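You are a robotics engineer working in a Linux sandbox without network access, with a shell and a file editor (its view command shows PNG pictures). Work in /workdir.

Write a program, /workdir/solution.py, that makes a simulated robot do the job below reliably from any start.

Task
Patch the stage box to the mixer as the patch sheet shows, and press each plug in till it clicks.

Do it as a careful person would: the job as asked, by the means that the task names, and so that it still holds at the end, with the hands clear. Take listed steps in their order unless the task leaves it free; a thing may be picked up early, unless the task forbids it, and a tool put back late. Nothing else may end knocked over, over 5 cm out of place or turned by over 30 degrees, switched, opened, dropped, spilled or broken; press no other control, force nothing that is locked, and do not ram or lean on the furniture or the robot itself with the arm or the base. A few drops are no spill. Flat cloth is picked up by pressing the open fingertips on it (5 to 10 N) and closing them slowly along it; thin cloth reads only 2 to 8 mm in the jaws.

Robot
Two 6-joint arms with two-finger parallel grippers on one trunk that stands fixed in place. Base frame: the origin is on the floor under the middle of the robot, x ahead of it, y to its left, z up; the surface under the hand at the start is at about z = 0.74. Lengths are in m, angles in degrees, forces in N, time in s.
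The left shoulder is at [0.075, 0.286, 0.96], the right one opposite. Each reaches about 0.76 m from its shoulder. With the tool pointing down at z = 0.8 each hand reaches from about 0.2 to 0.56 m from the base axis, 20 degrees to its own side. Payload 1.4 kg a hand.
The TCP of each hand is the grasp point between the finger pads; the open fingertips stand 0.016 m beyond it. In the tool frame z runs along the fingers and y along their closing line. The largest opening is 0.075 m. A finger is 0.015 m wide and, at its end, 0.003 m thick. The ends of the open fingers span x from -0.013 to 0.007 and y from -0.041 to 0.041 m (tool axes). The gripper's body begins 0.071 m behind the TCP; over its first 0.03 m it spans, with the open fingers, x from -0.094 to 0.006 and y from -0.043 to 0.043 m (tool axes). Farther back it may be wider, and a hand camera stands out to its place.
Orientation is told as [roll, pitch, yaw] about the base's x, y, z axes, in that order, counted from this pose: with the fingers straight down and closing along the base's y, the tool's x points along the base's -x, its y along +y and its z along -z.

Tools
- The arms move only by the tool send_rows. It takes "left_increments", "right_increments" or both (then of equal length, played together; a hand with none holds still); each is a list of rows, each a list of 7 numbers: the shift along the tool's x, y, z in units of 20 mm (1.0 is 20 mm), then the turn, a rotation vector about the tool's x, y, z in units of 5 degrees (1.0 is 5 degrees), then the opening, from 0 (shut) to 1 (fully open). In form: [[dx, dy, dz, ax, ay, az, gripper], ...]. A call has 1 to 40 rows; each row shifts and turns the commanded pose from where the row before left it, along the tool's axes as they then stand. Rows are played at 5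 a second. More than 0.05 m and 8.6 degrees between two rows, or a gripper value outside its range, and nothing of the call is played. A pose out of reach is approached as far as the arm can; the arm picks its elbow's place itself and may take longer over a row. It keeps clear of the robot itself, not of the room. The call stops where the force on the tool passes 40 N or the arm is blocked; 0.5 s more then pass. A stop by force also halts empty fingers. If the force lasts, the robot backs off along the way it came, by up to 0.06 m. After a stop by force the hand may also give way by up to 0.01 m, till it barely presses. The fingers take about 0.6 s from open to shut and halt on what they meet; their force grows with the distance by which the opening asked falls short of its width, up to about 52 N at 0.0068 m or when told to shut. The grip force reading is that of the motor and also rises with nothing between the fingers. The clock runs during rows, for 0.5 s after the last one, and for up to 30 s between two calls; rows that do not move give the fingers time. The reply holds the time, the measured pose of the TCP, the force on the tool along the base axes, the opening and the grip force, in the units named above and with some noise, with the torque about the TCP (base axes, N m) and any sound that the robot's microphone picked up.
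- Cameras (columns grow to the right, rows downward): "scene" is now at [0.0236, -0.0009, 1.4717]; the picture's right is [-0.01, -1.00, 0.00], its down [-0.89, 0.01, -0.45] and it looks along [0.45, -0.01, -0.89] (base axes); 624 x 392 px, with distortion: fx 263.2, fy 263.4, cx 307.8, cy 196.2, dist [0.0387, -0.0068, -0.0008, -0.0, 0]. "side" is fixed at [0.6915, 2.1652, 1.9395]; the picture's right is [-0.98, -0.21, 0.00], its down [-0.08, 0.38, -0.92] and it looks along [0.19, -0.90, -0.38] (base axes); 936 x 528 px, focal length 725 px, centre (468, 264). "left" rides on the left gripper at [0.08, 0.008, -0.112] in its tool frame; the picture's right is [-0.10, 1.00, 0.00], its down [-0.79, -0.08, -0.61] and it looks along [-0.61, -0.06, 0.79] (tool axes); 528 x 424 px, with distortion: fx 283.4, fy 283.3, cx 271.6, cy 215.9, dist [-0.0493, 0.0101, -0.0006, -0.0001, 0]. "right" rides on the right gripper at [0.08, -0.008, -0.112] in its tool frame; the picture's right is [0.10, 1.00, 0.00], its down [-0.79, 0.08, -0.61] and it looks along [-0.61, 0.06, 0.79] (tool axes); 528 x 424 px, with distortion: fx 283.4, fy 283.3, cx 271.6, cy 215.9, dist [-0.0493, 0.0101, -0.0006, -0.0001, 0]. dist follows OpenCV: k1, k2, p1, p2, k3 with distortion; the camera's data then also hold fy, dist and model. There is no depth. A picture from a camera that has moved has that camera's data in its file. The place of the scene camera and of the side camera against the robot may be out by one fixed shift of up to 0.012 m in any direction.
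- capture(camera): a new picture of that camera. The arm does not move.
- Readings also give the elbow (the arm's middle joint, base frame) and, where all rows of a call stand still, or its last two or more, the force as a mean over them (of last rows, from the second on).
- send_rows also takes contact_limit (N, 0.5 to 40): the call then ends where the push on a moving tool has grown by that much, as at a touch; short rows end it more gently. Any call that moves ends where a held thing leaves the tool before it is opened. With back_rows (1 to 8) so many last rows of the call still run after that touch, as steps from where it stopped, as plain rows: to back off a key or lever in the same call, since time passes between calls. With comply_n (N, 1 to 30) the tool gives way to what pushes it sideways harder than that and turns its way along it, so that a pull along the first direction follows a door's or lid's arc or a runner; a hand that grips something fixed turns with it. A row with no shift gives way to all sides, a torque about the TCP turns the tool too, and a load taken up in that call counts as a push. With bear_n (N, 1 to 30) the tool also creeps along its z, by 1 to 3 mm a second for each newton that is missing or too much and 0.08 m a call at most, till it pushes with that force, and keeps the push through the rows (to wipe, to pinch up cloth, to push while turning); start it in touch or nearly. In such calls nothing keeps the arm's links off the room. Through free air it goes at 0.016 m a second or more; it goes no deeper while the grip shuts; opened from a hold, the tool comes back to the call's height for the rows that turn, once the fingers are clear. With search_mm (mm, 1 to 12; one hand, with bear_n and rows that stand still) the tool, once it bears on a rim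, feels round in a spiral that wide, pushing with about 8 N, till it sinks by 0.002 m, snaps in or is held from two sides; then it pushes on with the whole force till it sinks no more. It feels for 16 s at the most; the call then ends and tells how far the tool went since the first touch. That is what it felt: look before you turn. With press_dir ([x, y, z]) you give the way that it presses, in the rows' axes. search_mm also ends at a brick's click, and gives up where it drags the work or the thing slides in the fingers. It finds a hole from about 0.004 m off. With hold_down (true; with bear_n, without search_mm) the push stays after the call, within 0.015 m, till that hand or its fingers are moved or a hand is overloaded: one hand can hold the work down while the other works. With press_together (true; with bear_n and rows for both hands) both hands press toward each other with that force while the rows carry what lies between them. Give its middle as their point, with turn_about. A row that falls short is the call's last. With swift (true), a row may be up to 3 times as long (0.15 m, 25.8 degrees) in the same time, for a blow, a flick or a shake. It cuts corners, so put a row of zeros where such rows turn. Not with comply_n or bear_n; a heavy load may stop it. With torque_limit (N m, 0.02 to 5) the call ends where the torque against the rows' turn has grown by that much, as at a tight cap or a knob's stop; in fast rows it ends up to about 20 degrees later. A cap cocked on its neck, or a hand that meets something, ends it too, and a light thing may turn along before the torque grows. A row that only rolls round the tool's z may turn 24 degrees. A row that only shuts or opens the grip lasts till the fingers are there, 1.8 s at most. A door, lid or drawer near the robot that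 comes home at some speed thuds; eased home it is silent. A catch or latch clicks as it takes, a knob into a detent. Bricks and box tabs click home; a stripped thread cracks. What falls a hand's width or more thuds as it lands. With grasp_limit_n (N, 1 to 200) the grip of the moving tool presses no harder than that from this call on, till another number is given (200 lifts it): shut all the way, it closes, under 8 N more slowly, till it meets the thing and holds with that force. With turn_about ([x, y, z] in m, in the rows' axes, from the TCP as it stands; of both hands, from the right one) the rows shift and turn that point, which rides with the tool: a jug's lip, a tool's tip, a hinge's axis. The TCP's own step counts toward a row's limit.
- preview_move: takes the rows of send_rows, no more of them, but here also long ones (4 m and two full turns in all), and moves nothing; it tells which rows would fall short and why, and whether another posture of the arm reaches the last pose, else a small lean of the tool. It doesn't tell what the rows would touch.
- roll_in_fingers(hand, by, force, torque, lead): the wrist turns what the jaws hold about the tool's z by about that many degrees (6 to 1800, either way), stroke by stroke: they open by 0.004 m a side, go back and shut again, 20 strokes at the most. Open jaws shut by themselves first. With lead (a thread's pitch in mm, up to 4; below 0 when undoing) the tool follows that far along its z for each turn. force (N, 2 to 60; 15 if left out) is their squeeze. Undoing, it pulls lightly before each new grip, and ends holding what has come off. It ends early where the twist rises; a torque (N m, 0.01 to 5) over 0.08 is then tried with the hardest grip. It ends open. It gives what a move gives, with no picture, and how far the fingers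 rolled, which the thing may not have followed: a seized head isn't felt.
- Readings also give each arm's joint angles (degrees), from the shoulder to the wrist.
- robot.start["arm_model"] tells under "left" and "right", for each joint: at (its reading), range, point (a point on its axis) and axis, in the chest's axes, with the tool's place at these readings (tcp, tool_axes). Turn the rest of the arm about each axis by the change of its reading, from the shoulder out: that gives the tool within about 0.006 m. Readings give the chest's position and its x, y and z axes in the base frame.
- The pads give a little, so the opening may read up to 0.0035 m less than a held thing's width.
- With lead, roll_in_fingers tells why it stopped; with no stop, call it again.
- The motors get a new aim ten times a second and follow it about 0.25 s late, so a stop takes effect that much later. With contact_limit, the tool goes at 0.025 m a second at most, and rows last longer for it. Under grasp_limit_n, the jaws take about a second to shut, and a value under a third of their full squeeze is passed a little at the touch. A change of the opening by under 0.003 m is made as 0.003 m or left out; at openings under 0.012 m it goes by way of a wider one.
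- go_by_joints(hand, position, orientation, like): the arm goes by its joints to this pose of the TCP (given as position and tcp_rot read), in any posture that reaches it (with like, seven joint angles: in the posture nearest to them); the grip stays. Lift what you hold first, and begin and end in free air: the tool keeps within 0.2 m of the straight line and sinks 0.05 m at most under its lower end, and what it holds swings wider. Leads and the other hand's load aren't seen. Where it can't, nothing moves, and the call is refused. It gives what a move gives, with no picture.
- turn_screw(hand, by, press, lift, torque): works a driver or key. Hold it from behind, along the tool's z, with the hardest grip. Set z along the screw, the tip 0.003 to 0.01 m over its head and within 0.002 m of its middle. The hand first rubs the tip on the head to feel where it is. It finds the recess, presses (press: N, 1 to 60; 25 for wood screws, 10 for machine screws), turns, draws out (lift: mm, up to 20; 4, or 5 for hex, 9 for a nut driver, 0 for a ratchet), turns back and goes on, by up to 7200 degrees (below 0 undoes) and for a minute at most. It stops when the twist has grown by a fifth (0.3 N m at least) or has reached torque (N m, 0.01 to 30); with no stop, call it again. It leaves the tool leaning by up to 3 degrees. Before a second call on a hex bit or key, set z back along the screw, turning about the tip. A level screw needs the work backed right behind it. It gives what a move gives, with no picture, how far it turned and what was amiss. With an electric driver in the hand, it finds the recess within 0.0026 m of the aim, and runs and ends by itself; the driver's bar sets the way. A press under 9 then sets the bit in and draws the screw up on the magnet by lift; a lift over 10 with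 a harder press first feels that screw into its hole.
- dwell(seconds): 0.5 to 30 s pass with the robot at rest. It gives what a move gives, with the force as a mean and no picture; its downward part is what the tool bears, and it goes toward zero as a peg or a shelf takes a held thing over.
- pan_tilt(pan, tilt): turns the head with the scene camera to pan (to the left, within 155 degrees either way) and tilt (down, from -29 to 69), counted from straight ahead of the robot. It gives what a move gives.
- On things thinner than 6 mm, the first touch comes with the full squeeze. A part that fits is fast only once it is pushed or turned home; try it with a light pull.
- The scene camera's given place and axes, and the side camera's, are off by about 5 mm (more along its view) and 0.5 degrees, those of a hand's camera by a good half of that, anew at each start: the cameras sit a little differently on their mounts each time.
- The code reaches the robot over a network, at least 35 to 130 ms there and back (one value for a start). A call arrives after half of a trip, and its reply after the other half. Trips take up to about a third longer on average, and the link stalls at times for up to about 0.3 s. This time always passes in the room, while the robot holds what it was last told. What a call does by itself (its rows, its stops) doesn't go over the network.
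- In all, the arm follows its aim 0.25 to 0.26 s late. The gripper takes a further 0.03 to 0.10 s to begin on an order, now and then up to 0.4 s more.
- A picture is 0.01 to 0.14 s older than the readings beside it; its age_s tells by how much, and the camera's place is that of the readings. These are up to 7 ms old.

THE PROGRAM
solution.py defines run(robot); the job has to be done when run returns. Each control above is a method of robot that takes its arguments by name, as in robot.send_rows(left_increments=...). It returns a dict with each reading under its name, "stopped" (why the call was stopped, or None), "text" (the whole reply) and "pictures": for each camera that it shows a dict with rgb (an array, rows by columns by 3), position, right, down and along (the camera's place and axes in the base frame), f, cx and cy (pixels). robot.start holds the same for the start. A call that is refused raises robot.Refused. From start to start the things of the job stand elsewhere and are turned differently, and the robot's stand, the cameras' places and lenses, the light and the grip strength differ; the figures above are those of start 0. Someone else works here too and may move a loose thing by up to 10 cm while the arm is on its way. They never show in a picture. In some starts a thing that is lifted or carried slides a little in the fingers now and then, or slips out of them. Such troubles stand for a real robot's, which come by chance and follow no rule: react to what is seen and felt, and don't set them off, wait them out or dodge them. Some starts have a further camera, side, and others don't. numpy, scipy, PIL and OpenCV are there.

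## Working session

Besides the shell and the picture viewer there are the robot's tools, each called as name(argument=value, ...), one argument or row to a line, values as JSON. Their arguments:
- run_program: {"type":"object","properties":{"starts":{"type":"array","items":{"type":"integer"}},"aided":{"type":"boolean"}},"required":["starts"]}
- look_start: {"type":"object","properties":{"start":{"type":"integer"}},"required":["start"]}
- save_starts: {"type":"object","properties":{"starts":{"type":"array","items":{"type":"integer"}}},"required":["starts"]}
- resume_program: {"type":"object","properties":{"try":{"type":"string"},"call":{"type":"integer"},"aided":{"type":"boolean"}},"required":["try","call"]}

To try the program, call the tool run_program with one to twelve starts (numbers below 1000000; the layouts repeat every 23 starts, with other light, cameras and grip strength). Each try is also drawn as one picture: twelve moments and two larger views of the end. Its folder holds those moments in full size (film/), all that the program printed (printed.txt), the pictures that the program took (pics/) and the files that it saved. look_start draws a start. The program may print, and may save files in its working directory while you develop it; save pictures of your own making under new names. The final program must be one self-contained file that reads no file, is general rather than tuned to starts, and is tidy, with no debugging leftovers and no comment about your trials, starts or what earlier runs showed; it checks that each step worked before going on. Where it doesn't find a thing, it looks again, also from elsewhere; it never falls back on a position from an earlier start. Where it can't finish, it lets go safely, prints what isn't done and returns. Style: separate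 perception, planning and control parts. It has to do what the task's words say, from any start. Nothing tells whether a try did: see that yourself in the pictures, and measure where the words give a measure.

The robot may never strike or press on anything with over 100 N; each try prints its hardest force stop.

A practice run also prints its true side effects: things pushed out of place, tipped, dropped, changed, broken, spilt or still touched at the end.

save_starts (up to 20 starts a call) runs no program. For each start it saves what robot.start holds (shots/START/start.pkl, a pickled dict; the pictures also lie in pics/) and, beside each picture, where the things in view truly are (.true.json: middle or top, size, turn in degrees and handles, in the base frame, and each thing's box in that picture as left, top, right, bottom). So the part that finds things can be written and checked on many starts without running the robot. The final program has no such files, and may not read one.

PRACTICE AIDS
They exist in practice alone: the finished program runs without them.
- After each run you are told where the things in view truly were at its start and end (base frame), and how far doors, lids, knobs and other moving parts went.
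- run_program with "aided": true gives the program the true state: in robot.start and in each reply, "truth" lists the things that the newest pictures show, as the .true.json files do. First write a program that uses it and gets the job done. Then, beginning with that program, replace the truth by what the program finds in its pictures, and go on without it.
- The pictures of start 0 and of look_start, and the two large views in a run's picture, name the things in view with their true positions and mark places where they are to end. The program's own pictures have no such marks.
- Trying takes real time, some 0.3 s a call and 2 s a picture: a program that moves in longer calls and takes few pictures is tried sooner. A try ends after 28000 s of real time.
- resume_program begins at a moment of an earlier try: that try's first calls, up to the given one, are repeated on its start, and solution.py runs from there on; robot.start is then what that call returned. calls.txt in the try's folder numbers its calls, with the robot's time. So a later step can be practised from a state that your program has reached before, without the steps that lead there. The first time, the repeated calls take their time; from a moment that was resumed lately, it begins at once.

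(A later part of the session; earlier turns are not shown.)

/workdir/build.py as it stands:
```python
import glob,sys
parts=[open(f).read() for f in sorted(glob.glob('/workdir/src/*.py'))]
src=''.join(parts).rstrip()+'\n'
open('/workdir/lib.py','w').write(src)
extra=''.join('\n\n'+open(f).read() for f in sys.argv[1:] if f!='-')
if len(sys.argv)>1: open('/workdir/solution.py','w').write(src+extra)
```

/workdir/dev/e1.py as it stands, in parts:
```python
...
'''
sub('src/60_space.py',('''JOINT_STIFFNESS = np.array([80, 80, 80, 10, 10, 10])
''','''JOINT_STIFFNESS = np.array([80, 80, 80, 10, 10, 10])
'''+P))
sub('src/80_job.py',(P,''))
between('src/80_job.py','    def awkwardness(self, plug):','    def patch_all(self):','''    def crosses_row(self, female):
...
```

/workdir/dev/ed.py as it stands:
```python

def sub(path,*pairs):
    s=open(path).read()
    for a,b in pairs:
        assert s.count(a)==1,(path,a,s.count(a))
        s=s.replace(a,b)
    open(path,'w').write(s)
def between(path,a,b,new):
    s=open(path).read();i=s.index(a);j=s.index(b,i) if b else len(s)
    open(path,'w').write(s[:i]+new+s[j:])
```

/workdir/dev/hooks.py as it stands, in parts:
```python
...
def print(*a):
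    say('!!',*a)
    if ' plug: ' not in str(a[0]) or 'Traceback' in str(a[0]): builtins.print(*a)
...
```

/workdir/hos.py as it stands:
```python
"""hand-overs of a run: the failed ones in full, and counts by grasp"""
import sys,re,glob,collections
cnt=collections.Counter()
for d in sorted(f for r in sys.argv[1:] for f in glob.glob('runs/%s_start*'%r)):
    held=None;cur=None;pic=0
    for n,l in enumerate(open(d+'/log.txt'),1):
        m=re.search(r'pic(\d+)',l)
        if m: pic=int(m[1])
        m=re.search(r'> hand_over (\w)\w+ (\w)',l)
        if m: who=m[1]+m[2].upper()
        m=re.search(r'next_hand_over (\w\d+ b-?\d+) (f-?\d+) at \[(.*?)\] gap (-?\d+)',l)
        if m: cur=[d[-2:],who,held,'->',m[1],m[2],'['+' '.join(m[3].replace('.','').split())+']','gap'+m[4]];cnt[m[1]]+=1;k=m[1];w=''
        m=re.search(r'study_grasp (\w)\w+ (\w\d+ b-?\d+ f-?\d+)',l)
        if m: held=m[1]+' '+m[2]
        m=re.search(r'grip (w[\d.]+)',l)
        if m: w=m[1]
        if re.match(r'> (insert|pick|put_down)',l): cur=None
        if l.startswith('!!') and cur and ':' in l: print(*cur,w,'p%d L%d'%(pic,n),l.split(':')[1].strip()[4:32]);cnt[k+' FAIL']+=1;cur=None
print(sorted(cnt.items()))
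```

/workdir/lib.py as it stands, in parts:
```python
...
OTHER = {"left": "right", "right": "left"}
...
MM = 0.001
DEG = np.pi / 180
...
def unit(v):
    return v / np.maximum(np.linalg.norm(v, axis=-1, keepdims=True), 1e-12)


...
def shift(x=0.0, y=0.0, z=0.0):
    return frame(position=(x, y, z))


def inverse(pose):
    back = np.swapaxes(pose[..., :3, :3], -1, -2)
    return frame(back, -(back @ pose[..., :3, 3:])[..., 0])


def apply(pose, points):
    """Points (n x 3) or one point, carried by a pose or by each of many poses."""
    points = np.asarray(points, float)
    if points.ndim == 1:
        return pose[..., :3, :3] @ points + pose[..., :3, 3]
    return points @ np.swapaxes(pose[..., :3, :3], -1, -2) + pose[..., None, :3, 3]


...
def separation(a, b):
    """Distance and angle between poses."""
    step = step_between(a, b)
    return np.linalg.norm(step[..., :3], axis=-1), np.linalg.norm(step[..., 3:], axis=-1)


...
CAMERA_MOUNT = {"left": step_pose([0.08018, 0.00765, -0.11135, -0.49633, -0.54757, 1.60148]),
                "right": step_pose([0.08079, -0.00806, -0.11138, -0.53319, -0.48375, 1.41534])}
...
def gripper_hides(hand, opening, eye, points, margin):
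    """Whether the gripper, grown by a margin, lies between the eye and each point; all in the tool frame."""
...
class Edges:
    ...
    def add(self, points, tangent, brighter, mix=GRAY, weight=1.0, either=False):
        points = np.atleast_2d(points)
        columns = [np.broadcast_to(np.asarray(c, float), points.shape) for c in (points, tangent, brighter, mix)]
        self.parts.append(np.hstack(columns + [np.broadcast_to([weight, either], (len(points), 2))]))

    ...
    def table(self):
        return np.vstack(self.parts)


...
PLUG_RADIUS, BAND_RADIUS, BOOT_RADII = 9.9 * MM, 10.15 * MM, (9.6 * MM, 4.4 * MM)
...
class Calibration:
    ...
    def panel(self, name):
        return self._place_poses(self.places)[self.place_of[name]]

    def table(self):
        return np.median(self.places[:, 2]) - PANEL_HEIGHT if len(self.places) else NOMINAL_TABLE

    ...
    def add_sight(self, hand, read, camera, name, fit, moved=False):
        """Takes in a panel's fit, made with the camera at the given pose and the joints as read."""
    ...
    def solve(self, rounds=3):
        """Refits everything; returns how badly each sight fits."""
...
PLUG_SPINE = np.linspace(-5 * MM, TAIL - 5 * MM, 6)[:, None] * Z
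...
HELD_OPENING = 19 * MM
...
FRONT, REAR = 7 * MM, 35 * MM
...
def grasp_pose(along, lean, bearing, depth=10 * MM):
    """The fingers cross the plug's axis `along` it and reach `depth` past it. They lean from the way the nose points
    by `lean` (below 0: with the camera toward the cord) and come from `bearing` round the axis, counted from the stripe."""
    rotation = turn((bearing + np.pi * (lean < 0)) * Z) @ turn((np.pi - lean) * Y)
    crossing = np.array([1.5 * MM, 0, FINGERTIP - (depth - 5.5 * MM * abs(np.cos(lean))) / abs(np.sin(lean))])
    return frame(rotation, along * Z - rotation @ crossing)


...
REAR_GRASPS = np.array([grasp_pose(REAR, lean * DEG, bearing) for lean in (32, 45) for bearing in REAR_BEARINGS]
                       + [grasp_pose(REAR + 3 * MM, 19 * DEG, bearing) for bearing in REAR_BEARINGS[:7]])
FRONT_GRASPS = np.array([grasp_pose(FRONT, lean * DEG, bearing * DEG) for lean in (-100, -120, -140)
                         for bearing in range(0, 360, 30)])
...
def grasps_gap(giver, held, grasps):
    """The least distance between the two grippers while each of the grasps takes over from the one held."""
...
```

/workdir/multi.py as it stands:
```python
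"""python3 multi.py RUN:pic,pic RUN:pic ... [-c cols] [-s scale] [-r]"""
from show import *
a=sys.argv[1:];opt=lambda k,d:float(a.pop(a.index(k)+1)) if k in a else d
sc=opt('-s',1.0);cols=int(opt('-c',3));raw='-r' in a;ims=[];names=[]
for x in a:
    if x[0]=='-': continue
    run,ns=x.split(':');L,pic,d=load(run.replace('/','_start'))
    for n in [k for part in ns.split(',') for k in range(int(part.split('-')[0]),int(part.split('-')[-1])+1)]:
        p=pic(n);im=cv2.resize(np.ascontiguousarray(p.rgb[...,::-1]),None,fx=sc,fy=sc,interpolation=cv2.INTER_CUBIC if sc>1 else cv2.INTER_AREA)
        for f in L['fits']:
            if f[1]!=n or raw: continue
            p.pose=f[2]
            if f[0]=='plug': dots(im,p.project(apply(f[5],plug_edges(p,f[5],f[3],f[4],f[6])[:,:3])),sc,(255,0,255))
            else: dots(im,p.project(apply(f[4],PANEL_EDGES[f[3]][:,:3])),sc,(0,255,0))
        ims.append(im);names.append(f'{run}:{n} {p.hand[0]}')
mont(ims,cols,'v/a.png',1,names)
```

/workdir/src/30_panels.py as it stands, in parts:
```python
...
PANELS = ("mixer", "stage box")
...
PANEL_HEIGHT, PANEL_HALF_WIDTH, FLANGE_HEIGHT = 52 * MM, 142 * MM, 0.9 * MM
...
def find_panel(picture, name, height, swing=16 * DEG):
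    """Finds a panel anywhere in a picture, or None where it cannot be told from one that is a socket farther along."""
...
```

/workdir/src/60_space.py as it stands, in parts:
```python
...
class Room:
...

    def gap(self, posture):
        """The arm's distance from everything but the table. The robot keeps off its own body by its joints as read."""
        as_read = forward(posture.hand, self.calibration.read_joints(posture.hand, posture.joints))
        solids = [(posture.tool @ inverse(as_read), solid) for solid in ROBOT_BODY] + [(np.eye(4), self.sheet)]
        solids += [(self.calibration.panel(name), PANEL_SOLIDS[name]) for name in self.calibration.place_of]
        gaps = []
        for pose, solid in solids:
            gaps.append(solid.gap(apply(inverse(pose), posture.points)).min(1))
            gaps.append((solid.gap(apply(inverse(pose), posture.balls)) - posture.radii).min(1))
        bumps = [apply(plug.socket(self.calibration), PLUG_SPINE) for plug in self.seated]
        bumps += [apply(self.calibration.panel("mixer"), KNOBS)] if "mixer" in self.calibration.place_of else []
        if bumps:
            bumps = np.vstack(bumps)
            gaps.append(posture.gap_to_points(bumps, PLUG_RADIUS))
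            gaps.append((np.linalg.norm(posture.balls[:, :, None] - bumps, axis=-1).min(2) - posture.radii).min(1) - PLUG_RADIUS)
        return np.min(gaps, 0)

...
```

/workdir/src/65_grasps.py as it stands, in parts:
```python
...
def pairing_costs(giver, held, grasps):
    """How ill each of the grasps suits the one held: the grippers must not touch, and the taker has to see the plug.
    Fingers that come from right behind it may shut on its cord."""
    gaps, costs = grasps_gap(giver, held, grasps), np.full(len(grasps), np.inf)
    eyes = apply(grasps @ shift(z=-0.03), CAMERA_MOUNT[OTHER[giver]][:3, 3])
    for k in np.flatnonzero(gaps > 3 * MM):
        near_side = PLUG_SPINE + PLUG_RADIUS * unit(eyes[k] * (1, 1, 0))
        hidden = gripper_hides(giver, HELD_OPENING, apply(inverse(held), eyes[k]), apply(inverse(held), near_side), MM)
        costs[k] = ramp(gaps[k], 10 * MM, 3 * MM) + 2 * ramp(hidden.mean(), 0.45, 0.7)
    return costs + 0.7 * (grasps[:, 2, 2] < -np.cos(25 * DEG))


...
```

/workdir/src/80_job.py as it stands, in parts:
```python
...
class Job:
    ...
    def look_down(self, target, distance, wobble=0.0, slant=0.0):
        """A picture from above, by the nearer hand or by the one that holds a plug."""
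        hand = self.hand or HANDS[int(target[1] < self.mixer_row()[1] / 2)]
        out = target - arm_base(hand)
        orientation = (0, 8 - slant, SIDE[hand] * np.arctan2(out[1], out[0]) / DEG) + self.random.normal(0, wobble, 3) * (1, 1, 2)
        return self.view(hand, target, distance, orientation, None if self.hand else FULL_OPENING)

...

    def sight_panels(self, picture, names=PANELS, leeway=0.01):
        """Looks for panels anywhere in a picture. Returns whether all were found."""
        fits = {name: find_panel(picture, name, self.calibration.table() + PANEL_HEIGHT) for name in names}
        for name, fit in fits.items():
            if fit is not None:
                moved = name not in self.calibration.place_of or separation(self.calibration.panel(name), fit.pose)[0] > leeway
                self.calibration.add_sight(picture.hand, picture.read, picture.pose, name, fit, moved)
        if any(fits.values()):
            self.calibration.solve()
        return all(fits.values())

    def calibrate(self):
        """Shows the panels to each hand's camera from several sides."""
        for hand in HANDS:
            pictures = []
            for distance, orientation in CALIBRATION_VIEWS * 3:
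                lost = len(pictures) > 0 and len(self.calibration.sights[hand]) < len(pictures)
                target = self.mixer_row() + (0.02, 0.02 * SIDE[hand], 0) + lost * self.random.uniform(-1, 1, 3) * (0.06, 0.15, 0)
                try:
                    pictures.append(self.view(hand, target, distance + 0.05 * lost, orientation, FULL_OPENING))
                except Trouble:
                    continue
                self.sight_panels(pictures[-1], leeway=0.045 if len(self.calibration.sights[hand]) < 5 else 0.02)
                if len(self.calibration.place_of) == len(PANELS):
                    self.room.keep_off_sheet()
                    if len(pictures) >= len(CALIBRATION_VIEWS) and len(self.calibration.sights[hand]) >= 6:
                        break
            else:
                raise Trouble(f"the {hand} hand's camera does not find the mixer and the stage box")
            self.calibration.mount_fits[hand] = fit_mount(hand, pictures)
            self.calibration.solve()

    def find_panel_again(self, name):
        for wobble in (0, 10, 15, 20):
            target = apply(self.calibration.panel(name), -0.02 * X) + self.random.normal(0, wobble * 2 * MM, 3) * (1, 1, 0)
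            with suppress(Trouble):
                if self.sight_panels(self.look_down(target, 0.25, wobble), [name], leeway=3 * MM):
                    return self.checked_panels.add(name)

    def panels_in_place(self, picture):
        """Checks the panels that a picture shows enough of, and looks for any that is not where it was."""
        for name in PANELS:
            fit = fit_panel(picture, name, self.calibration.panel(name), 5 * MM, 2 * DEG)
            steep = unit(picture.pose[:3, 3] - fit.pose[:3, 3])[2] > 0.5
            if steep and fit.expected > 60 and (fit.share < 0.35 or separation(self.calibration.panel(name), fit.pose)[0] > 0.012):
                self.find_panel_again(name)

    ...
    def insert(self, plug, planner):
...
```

```bash
cd /workdir && cat > /tmp/e.py <<'E'
import sys;sys.path.insert(0,'dev')
from ed import *
between('src/80_job.py','    def sight_panels(self','    def calibrate(self)','''    def note_panel(self, picture, name, fit, leeway):
        """Takes in a panel's fit. If that is off by more than the leeway, the panel has been moved."""
        moved = name not in self.calibration.place_of or separation(self.calibration.panel(name), fit.pose)[0] > leeway
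        self.calibration.add_sight(picture.hand, picture.read, picture.pose, name, fit, moved)

    def sight_panels(self, picture, leeway):
        """Looks for the panels anywhere in a picture."""
        fits = {name: find_panel(picture, name, self.calibration.table() + PANEL_HEIGHT) for name in PANELS}
        for name in filter(fits.get, PANELS):
            self.note_panel(picture, name, fits[name], leeway)
        if any(fits.values()):
            self.calibration.solve()

''')
between('src/80_job.py','    def find_panel_again(self','    def panels_in_place','''    def find_panel_again(self, name):
        """Looks ever farther round for a panel that may have been moved."""
        for wobble in (0, 8, 12, 16, 20, 20):
            target = apply(self.calibration.panel(name), -0.02 * X) + self.random.normal(0, wobble, 3) * (2 * MM, 6 * MM, 0)
            with suppress(Trouble):
                picture = self.look_down(target, 0.25 + 2 * MM * wobble, wobble)
                fit = find_panel(picture, name, self.calibration.table() + PANEL_HEIGHT, 48 * DEG)
                if fit and self.room.admits_panel(fit.pose):
                    self.note_panel(picture, name, fit, 3 * MM)
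                    self.calibration.solve()
                    return self.checked_panels.add(name)

''')
sub('src/80_job.py',('self.sight_panels(pictures[-1], leeway=0.045','self.sight_panels(pictures[-1], 0.045'))
sub('src/60_space.py',('''    def gap(self, posture):
''','''    def admits_panel(self, pose):
        """Whether a panel at a pose would stand flat on the table, clear of the sheet."""
        rise = pose[2, 3] - PANEL_HEIGHT - self.calibration.table()
        return abs(rise) < 0.01 and pose[2, 2] > np.cos(4 * DEG) and self.sheet.gap(pose[:3, 3]) > 0.015

    def gap(self, posture):
'''))
E
python3 /tmp/e.py; python3 build.py; ./seq.sh 034_start71 900; ./seq.sh 034_start75 1200; ./seq.sh 034_start74 900
```

```text
gF@127[L40 p19] P H I t snap 
bF@259[L106 p34] P {p36 L119 is not in left hand} P H H I t snap 
oF@460[L189 p55] P H H I t snap 
oM@670[L266 p75] P H I t snap 
yF@801[L324 p91] P H H I t snap 
rF@984[L395 p109] P H I t snap 
rM@1110[L456 p123] P H I t snap 
yM@1241[L514 p137] P H I t snap 
bM@1375[L569 p151] P STOP x {p153 L581 left hand did not get to its pla} P H I t snap 
gM@1534[L648 p171] P H I t snap 
INSPECT {p188 L751 !! All leads are patched as shee} {p188 L752 !! SEATED 10 bF1 bM1}

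gF@102[L36 p15] P H H I t snap 
bF@257[L109 p33] P H H I t snap 
oF@411[L180 p51] P H {p56 L203 right hand does not see} H {p59 L212 is no longer before right hand} H {p62 L221 is no longer before right hand} DOWN 
rF@574[L224 p63] P H I t snap 
rM@708[L287 p77] P H I t snap 
yF@844[L343 p91] P H I t snap 
oF@960[L406 p105] P H I t snap 
oM@1094[L467 p119] P H {p125 L488 right hand missed} H {p127 L494 right hand does not see} H {p129 L500 right hand did not get to its pl} DOWN P H H H H I t snap 
yM@1510[L596 p157] P H I t snap 
bM@1610[L653 p171] P H I {p181 L683 has turned in fingers} H H I t snap 
gM@1845[L749 p197] P H I t snap 
INSPECT {p215 L855 !! All leads are patched as shee} {p215 L856 !! SEATED 10 oF3 oM3 bM1}

gF@142[L38 p19] P H H I t snap 
bF@306[L109 p37] P H I t snap 
oF@418[L165 p51] P H I t snap 
oM@557[L226 p65] P H I t snap 
yF@691[L288 p82] P H I t snap 
rF@838[L352 p96] P H I t snap 
rM@993[L426 p112] P H H {p124 L462 right hand missed} H {p127 L473 right hand missed} H I t snap 
yM@1388[L524 p140] P H I t snap 
bM@1519[L589 p156] P H I t snap 
gM@1635[L647 p170] P H I t snap 
INSPECT {p192 L773 !! All leads are patched as shee} {p192 L774 !! SEATED 10 rM2}
```

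```bash
cd /workdir && sed -n '106,122p;569,592p' runs/034_start71/log.txt | cut -c1-210; python3 multi.py 034/71:34,35,36,37,151,152,153,154 -r -s 0.7 -c 4
```

```text
> pick blue female plug call187 t259 cpu35
 > locate blue female plug call187 t259 cpu35
   found blue female fr0.27 s1.00 n84 sc3.9 st1 [306.5 228.  748.3] [1. 0. 0.]
   found blue male fr0.66 s0.99 n79 sc3.9 st1 [308.5 178.2 748.9] [ 1.  0. -0.]
  scan pic34 bm[330 179 749] bf[328 229 748]
  pic34 mixer share 0.99 n122/123 [-3.8  0.6 -3.2  0.4  0.2 -0.4]
  pic34 stage box share 0.57 n34/60 [-2.  -2.1 -7.2 -0.5  3.6 -0.7]
 picks ['2.6 left N8 b102 f1 o38', '3.1 left N8 b102 f-12 o38']
 pic35 left fit blue female share 0.99 n83 sc3.8 fr0.31 st1 [-1.2 -0.1  1.8 -0.5 -0.1  0.6] 
 settle [ 0.3  1.   0.3 -0.1 -0.1 -0.1]
 pic36 left fit blue female share 0.98 n85 sc3.7 fr0.30 st1 [ 1.   0.2  0.1 -0.1 -0.1  0.3] 
 settle [ 1.8  0.4 -1.8 -0.2  0.5  0.1]
 grip w22.0
!! blue female plug: the blue female plug is not in the left hand
> recover blue female plug call201 t284 cpu40
> pick blue female plug call213 t297 cpu40
 > locate blue female plug call213 t297 cpu40
> pick blue male plug call1129 t1375 cpu105
 > locate blue male plug call1129 t1375 cpu105
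   found blue male fr0.68 s0.91 n47 sc3.6 st0 [349.1 158.  743.9] [ 1.  -0.2  0. ]
  scan pic151 bm[371 154 745]
  pic151 mixer share 1.00 n38/38 [-3.3 -1.5 -1.3 -0.6  0.1 -0.5]
  pic151 stage box share 0.97 n59/61 [-2.6 -1.7 -3.9  0.5  0.2 -0.1]
 picks ['5.2 left N6 b114 f167 o29', '5.6 left N8 b102 f167 o29']
 pic152 left fit blue male share 0.89 n49 sc2.2 fr0.74 st0 [ 2.5  0.1  3.6  1.2 -1.2 -0. ] 
 settle [ 1.1  0.6 -0.2 -0.  -0.   0.3]
 pic153 left fit blue male share 0.85 n42 sc2.0 fr0.73 st0 [-0.5  0.1  0.4 -0.2  0.1  0.1] 
 #1144 left {} t1395 F [2.1 0.5 1. ] w 0.0287 STOP stopped in row 3 (left hand): the force on the tool passed its limit at 40 N (the readings are from after the stop); the commanded pose is now the measured one
 follow FAILED lag [-0.9  0.7 -0.4  0.1 -0.1 -0.2] left miss [ 0.6  0.5 -3.4  0.   0.   0.1] goal [356.  159.5 758.3] q [ 21.4  22.6 139.5 -12.3  84.8  16.2] now [ 21.3  21.7 140.  -11.9  84.7  16. ]
!! blue male plug: the left hand did not get to its place
> recover blue male plug call1144 t1395 cpu108
> pick blue male plug call1157 t1409 cpu108
 > locate blue male plug call1157 t1409 cpu108
   found blue male fr0.72 s0.87 n58 sc3.5 st1 [341.9 166.4 774.6] [ 1.  -0.2 -0.1]
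  scan pic154 bm[363 162 772]
  pic154 mixer share 1.00 n280/280 [-1.1  0.5 -1.7  0.1  0.  -0.3]
  pic154 stage box share 0.98 n141/144 [-2.5  1.6 -0.4  0.6  0.8  0.1]
 picks ['2.8 left N9 b114 f-44 o29', '3.0 left N8 b125 f-44 o38']
 pic155 left fit blue male share 0.90 n54 sc3.4 fr0.66 st1 [  8.2 -14.4   1.9  -4.7  -2.1  15.3] 
 settle [-0.7  0.2  0.5 -0.2  0.2 -0. ]
 pic156 left fit blue male share 0.87 n53 sc3.0 fr0.74 st1 [ 0.6 -3.6 -0.9 -1.9 -0.8 -0.2] 
```

View /workdir/v/a.png

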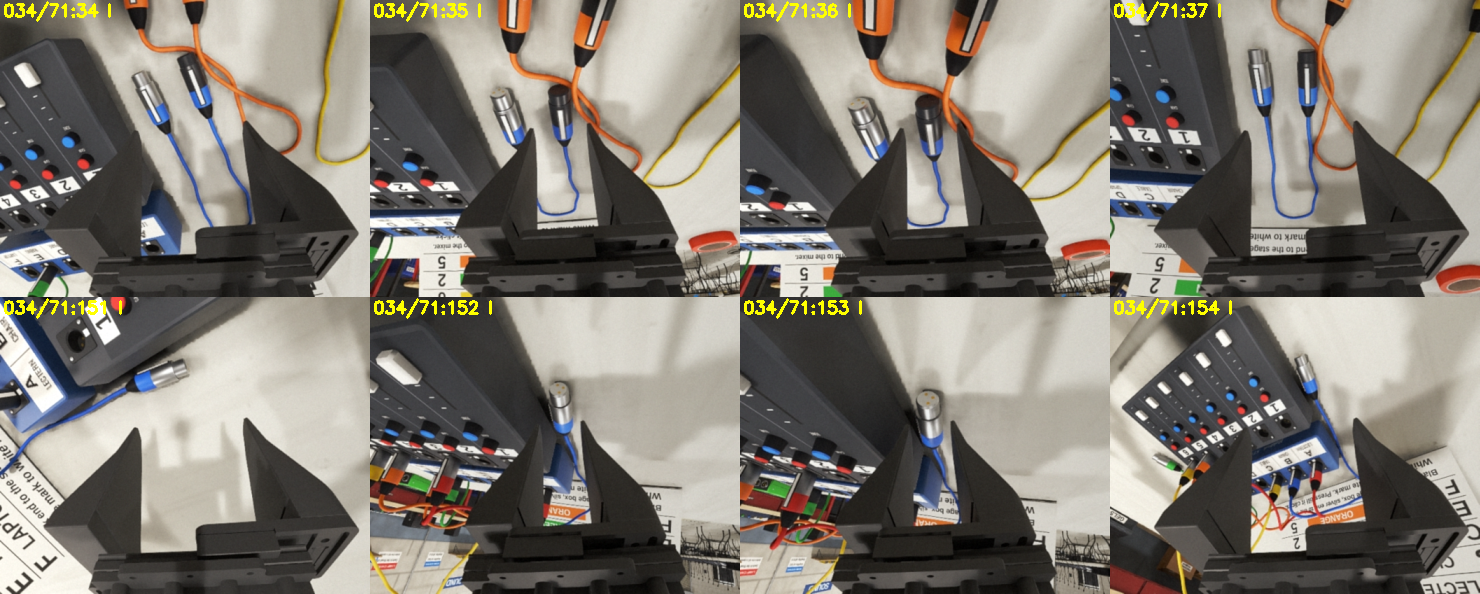

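```bash
cd /workdir && sed -n '194,222p;480,502p' runs/034_start75/log.txt | cut -c1-170; python3 multi.py 034/75:55,56,58,59,61,62,124,125,126,127,128,129 -s 0.7 -c 4
```

```text
 pic54 left fit orange female share 1.00 n61 sc3.7 fr0.16 st1 [ 0.4  0.4 -0.2  0.9 -0.2 -1. ] 
 study_grasp left N0 b90 f1 w18.4
 > lift_clear orange female plug call349 t429 cpu44
  hoist [array([ 406.,  334., 1322.]), array([ 424.,  188., 1122.])] land [450.9 176.6 751.8]
> hand_over orange female plug call363 t448 cpu45
 next_hand_over R32 b19 f15 at [324. 139. 953.] gap 5
 pic55 left fit orange female share 0.99 n56 sc3.5 fr0.13 st1 [-0.5 -0.1 -0.4 -0.4  0.6 -0.2] 
 study_grasp left N0 b90 f1 w18.4
 pic56 right fit orange female share 0.38 n25 sc1.9 fr0.48 st1 [-1.3  1.7  3.6 -0.6  0.6  4.2] BAD
!! orange female plug: the right hand does not see the orange female plug
> recover orange female plug call378 t468 cpu46
> hand_over orange female plug call395 t485 cpu46
 next_hand_over R32 b19 f0 at [471. 130. 974.] gap 8
 pic57 left fit orange female share 0.98 n60 sc3.4 fr0.14 st1 [ 0.6  0.   0.6 -0.  -0.2  0.1] 
 study_grasp left N-0 b90 f1 w18.4
 pic58 right fit orange female share 0.89 n63 sc3.5 fr0.22 st1 [ 2.2  2.1  5.3  1.1 -4.7  0.5] 
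 settle [-0.9 -1.   0.3  0.3  0.2  0.2]
 pic59 right fit orange female share 0.00 n0 sc1.2 frnan st0 [0. 0. 0. 0. 0. 0.] BAD
!! orange female plug: the orange female plug is no longer before the right hand
> recover orange female plug call409 t501 cpu48
> hand_over orange female plug call427 t520 cpu48
 next_hand_over R32 b19 f0 at [336. 285. 956.] gap 9
 pic60 left fit orange female share 0.96 n58 sc3.5 fr0.16 st1 [ 0.3 -0.   0.2 -0.  -0.1 -0.5] 
 study_grasp left N-0 b90 f1 w18.4
 pic61 right fit orange female share 0.81 n58 sc3.5 fr0.33 st1 [ 1.8  6.1  4.5  1.2 -3.3  0.8] 
 settle [-1.  -1.1 -1.4  0.3  0.2  0.5]
 pic62 right fit orange female share 0.40 n10 sc1.3 frnan st0 [-0.1 -0.3 -0.3 -0.5 -0.  -0. ] BAD
!! orange female plug: the orange female plug is no longer before the right hand
> recover orange female plug call443 t538 cpu49
> hand_over orange male plug call943 t1128 cpu85
 next_hand_over R34 b32 f-45 at [269. -57. 973.] gap 7
 study_grasp left N6 b125 f-177 w18.7
 pic124 right fit orange male share 0.93 n53 sc3.9 fr0.64 st1 [  6.1   0.8  -2.   -7.9  15.  -26. ] 
 settle [ 0.5  1.4 -1.1 -0.2  0.  -0.1]
 pic125 right fit orange male share 0.93 n54 sc3.9 fr0.67 st1 [-1.5  0.3  1.   0.1  3.3  0.5] 
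 settle [-1.   0.  -1.6 -0.1 -0.1  0.1]
 grip w32.0
!! orange male plug: the right hand missed the orange male plug
> recover orange male plug call965 t1156 cpu87
> hand_over orange male plug call978 t1170 cpu87
 next_hand_over R34 b32 f-45 at [ 320. -209.  942.] gap 8
 study_grasp left N6 b125 f-151 w18.4
 pic127 right fit orange male share 0.34 n19 sc-0.0 fr0.89 st1 [ 2.8 -3.  -1.5  1.2 -3.  -3.4] BAD
!! orange male plug: the right hand does not see the orange male plug
> recover orange male plug call989 t1183 cpu89
> hand_over orange male plug call1001 t1196 cpu89
 next_hand_over R34 b32 f-45 at [410.   4. 974.] gap 8
 study_grasp left N6 b125 f-151 w18.4
 pic129 right fit orange male share 0.91 n46 sc3.8 fr0.57 st1 [  2.5   4.7   4.2 -11.3  14.   -1.8] 
!! orange male plug: the right hand did not get to its place
> recover orange male plug call1014 t1212 cpu90
> put_down orange male plug call1029 t1227 cpu90
```

View /workdir/v/a.png

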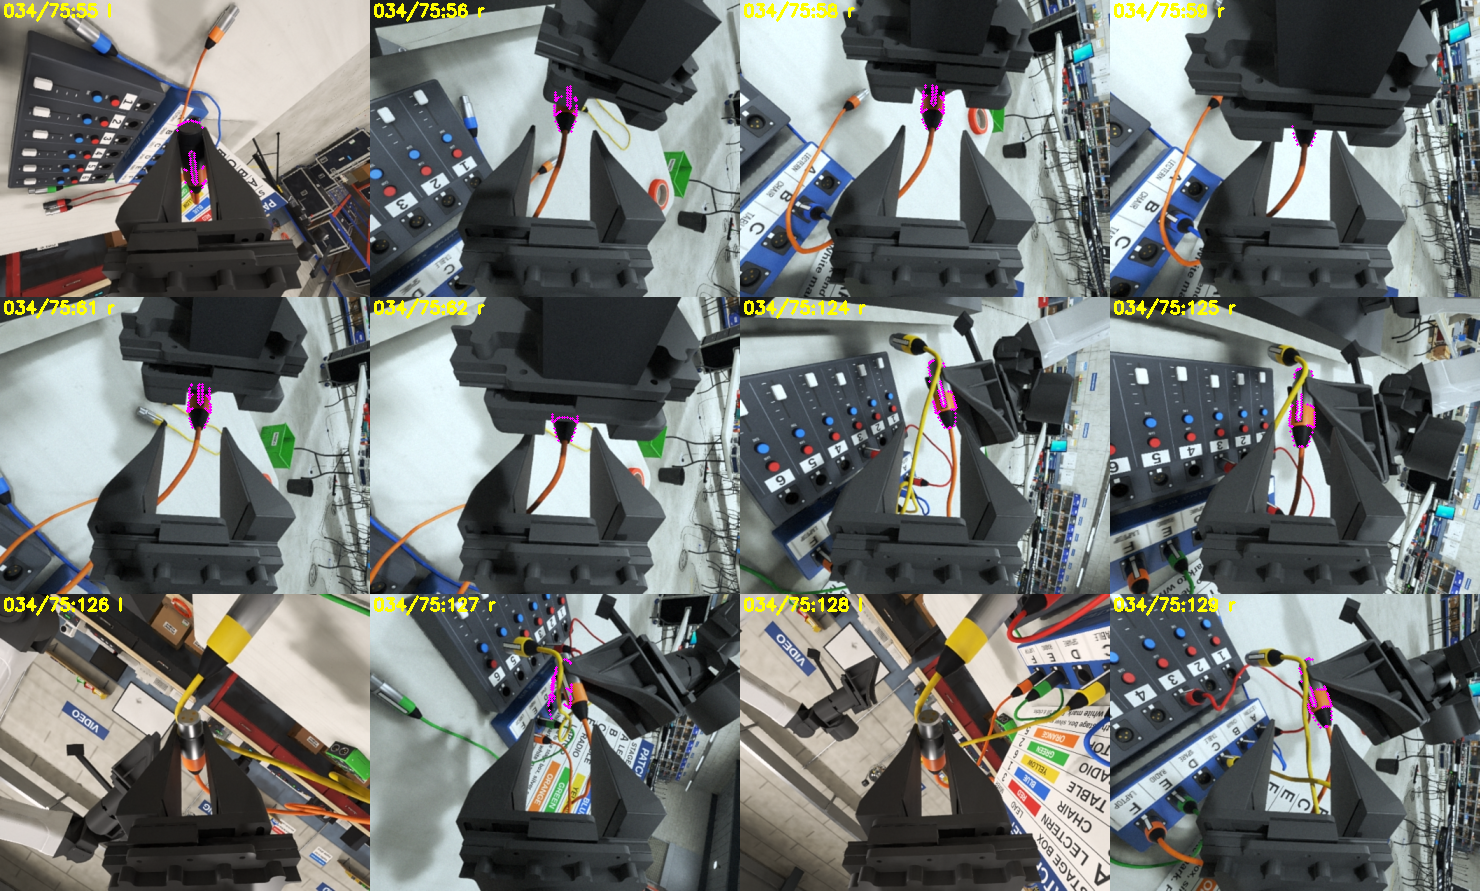

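```bash
cd /workdir && cat > t70.py <<'E'
from lib import *
def hid(giver,held,g,back,m=MM):
    eye=apply(g@shift(z=-back),CAMERA_MOUNT[OTHER[giver]][:3,3]);near=PLUG_SPINE+PLUG_RADIUS*unit(eye*(1,1,0))
    return gripper_hides(giver,HELD_OPENING,apply(inverse(held),eye),apply(inverse(held),near),m).sum()
held=grasp_pose(-MM,90*DEG,0)
for k in (0,14,28,29): print([hid('left',held,REAR_GRASPS[k],b) for b in (.012,.022,.03,.04,.05)],grasps_gap('left',held,REAR_GRASPS[k][None]))
from collections import Counter
C=Counter()
for A,B in ((list(FRONT_GRASPS)+[grasp_pose(FRONT,l*DEG,b*DEG) for l in (90,102,114,125) for b in range(0,360,30)],REAR_GRASPS),(REAR_GRASPS,FRONT_GRASPS)):
    for h in A:
        for g in B[grasps_gap('left',h,B)>5*MM]: C[int(hid('left',h,g,.03)),int(max(hid('left',h,g,b) for b in (.014,.05)))]+=1
print(sorted(C.items()))
E
python3 t70.py; sed -n '426,474p' runs/034_start74/log.txt | grep -v settle | cut -c1-150; python3 multi.py 034/74:122,123,124,125,126,127 -s 0.7 -c 3
```

```text
[np.int64(6), np.int64(6), np.int64(6), np.int64(6), np.int64(6)] [-0.00255866]
[np.int64(6), np.int64(6), np.int64(6), np.int64(6), np.int64(6)] [-0.03088008]
[np.int64(5), np.int64(5), np.int64(4), np.int64(4), np.int64(3)] [0.00511901]
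[np.int64(5), np.int64(4), np.int64(3), np.int64(3), np.int64(2)] [0.00426904]
[((0, 0), 801), ((0, 1), 2), ((1, 1), 301), ((1, 2), 22), ((2, 2), 908), ((2, 3), 12), ((3, 3), 534)]
> pick red male plug call782 t993 cpu72
 > locate red male plug call782 t993 cpu72
   found red male fr0.45 s0.91 n48 sc3.5 st0 [ 535.1 -458.   748.3] [-0.2  1.   0.1]
  scan pic112 rm[ 530 -437  751]
  pic112 mixer share 0.00 n0/0 [0. 0. 0. 0. 0. 0.]
  pic112 stage box share 0.00 n0/0 [0. 0. 0. 0. 0. 0.]
 picks ['3.6 right R34 b-60 f-152 o38', '3.8 right N6 b-90 f-165 o38']
 pic113 right fit red male share 0.96 n49 sc3.4 fr0.65 st0 [ 1.2  0.1 -1.   0.1  1.6  3.1] 
 pic114 right fit red male share 0.94 n48 sc3.4 fr0.76 st0 [ 0.9 -1.3 -2.  -0.3 -0.3  0.2] 
 pic115 right fit red male share 0.93 n27 sc3.5 fr0.69 st0 [ 0.1  1.9  0.8  0.6 -0.7 -0.1] 
 study_grasp right R32 b-61 f-165 w18.5
> hand_over red male plug call797 t1012 cpu74
 next_hand_over N7 b-140 f30 at [ 332.  -42. 1020.] gap 4
 pic116 right fit red male share 0.65 n39 sc3.8 fr0.97 st1 [ -1.2  -0.2  -2.3  -0.5   0.7 161.4] 
 study_grasp right R35 b-61 f34 w18.7
 pic117 left fit red male share 0.90 n30 sc3.6 fr0.74 st0 [ -2.3  -3.   -0.8  -0.8  -2.6 -10.8] 
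 pic118 left fit red male share 0.90 n30 sc3.6 fr0.75 st0 [-0.6 -0.  -0.   0.1 -0.5 -6. ] 
 pic119 left fit red male share 0.94 n42 sc3.7 fr0.68 st0 [-0.4  0.9 -1.   0.4  0.4  3. ] 
 study_grasp left N9 b-140 f-119 w18.6
> hand_over red male plug call845 t1075 cpu76
 next_hand_over R34 b32 f-30 at [367.  69. 933.] gap 8
 pic120 left fit red male share 0.93 n44 sc3.7 fr0.60 st0 [ 0.1  0.2  0.1  0.1 -0.9  9.3] 
 study_grasp left N9 b-141 f-127 w18.6
 pic121 right fit red male share 0.92 n34 sc3.5 fr0.46 st1 [ 3.7  2.1  0.2  0.1 -0.7 40.5] 
 next_hand_over R36 b45 f-45 at [ 344.   18. 1004.] gap 7
 pic122 left fit red male share 0.89 n40 sc3.6 fr0.58 st0 [-4.1 -1.3  1.8 -0.3  2.3  3.9] 
 study_grasp left N7 b-139 f-172 w18.6
 pic123 right fit red male share 0.95 n46 sc3.7 fr0.29 st0 [ 5.6 -0.1  1.3  0.  -4.6  0.1] 
 pic124 right fit red male share 0.93 n45 sc3.8 fr0.30 st0 [ 1.  -0.5 -1.2  0.8  0.6  1.3] 
 grip w31.9
!! red male plug: the right hand missed the red male plug
> recover red male plug call915 t1172 cpu79
> hand_over red male plug call930 t1188 cpu79
 next_hand_over R36 b45 f-30 at [ 448.  -90. 1015.] gap 8
 pic125 left fit red male share 0.91 n43 sc3.6 fr0.60 st0 [-0.6  0.3  0.2  0.6  0.4 -1.9] 
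 study_grasp left N7 b-138 f-170 w18.6
 pic126 right fit red male share 0.96 n45 sc3.7 fr0.30 st0 [ 6.4 -0.6 -2.5  0.1 -4.4 -0.7] 
 pic127 right fit red male share 0.99 n46 sc3.8 fr0.32 st0 [-0.2  0.4 -0.4  0.5  0.5  6.5] 
 grip w33.5
!! red male plug: the right hand missed the red male plug
> recover red male plug call945 t1206 cpu81
```

View /workdir/v/a.png

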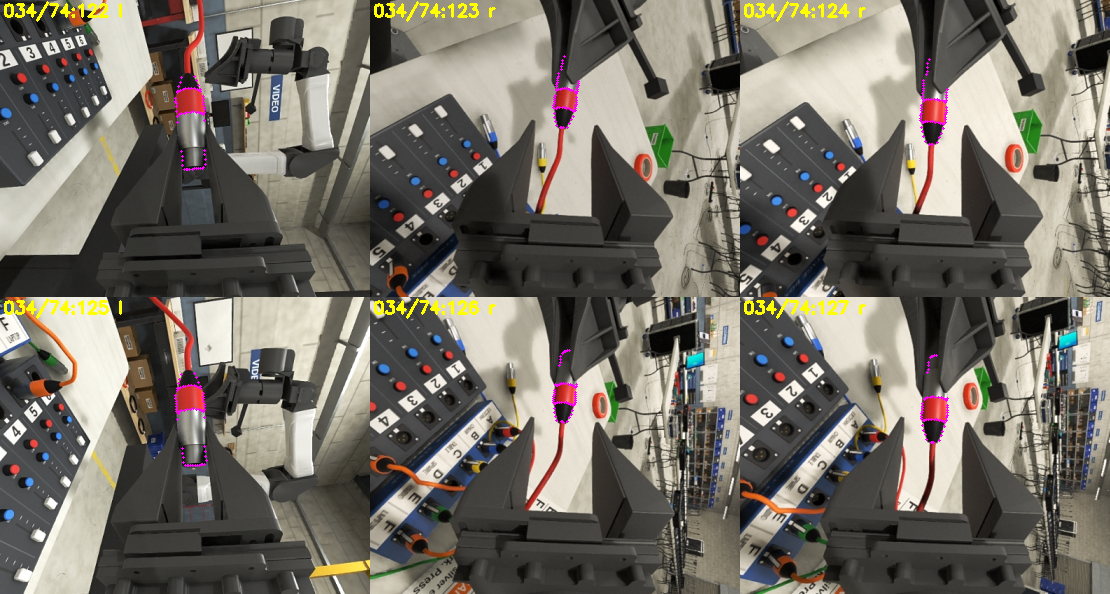

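```bash
cd /workdir && grep -H "grip w" runs/0[23]*/log.txt | sed -E 's/runs\///; s/\/log.txt: *grip//' | tr '\n' ' '; python3 hos.py 034 | tail -15
```

```text
029_start58 w30.8 032_start59 w33.1 032_start61 w22.0 032_start61 w2.8 032_start61 w2.8 032_start62 w33.3 032_start62 w0.0 032_start64 w25.3 032_start65 w4.2 032_start65 w0.0 032_start65 w0.0 032_start73 w0.0 032_start81 w32.6 032_start81 w30.7 032_start81 w30.6 034_start69 w32.2 034_start71 w22.0 034_start74 w31.9 034_start74 w33.5 034_start75 w32.0 034_start85 w3.3 74 rM l N9 b-141 f-127 -> R36 b45 f-45 [344 18 1004] gap7 w31.9 p124 L462 right hand missed the red ma
74 rM l N7 b-139 f-172 -> R36 b45 f-30 [448 -90 1015] gap8 w33.5 p127 L473 right hand missed the red ma
75 oF l N0 b90 f1 -> R32 b19 f15 [324 139 953] gap5  p56 L203 right hand does not see the 
75 oF l N0 b90 f1 -> R32 b19 f0 [471 130 974] gap8  p59 L212 orange female plug is no lon
75 oF l N0 b90 f1 -> R32 b19 f0 [336 285 956] gap9  p62 L221 orange female plug is no lon
75 oM l N6 b125 f-177 -> R34 b32 f-45 [269 -57 973] gap7 w32.0 p125 L488 right hand missed the orange
75 oM l N6 b125 f-177 -> R34 b32 f-45 [320 -209 942] gap8  p127 L494 right hand does not see the 
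75 oM l N6 b125 f-151 -> R34 b32 f-45 [410 4 974] gap8  p129 L500 right hand did not get to it
85 bF l N10 b106 f-0 -> R36 b45 f30 [307 166 942] gap4  p39 L125 left arm was held up on its 
85 gM l N6 b-140 f110 -> R32 b19 f0 [423 -69 1025] gap8  p180 L700 right hand cannot reach its 
85 gM r R31 b19 f-104 -> N6 b-100 f-30 [485 -80 1004] gap7  p186 L720 right arm was held up on its
85 gM r R31 b19 f-104 -> N7 b-140 f-60 [449 97 1031] gap5  p186 L727 right arm was held up on its
85 gM r R31 b19 f-104 -> N6 b-100 f30 [461 -41 980] gap7  p187 L743 left hand cannot reach its p
85 gM r R32 b27 f-107 -> N7 b-140 f-60 [406 -30 998] gap7  p190 L767 right arm was held up on its
[('N6 b-100', 5), ('N6 b-100 FAIL', 2), ('N6 b-120', 4), ('N6 b-120 FAIL', 1), ('N7 b-140', 26), ('N7 b-140 FAIL', 2), ('R32 b19', 19), ('R32 b19 FAIL', 5), ('R34 b32', 62), ('R34 b32 FAIL', 3), ('R36 b45', 77), ('R36 b45 FAIL', 4)]
```

```bash
cd /workdir && sed -i 's/eyes = apply(grasps @ shift(z=-0.03), CAMERA/eyes = apply(grasps @ shift(z=-0.015), CAMERA/' src/65_grasps.py && python3 build.py && python3 t60.py 2 16 && python3 build.py dev/hooks.py && rm -rf src_035 && cp -r src src_035 && df -h /workdir | tail -1 && du -sh runs
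```

```text
278 56
 2 x0.40 | bF 2.6 H1 b45 | gF 2.3 H1 b45 | oFL[-6 25]NONE 5.3 H2 b45 | oM 1.9 H1 b32 | yFL[-10  26]t-0.2 r102 v1 4.2 H2 b32 | rFL[ -2 -25]t-0.3 r82 v1 2.9 H1 b45 | rM 1.6 H1 b32 | yM 2.2 H1 b32 | gM 2.0 H1 b32 | bM 3.6 H1 b32 44s
     arch [ 0  0  0  0  0  0  0 15  2  0  0  0]; last5 arch,cost,post,leash,drape,z [0.   0.38 0.   0.16 0.02 0.99]
16 x0.34 | bF 2.6 H1 b45 | gF 2.7 H1 b32 | oFL[-2 25]t-0.3 r126 v1 4.1 H2 b45 | oM 2.4 H1 b32 | yFL[-2 28]t-0.3 r73 v1 3.2 H1 b32 | rFL[ -2 -23]t-0.2 r78 v1 5.4 H2 b45 | rM 2.7 H1 b19 | yM 3.1 H1 b19 | gM 4.8 H1 b19 | bM 4.7 H2 b19 53s
     arch [0 0 0 0 0 0 2 3 4 0 0 0 0]; last5 arch,cost,post,leash,drape,z [0.   0.6  0.08 0.2  0.01 1.04]
/dev/vda        252G  3.8G   78G   5% /
2.0G	runs
```

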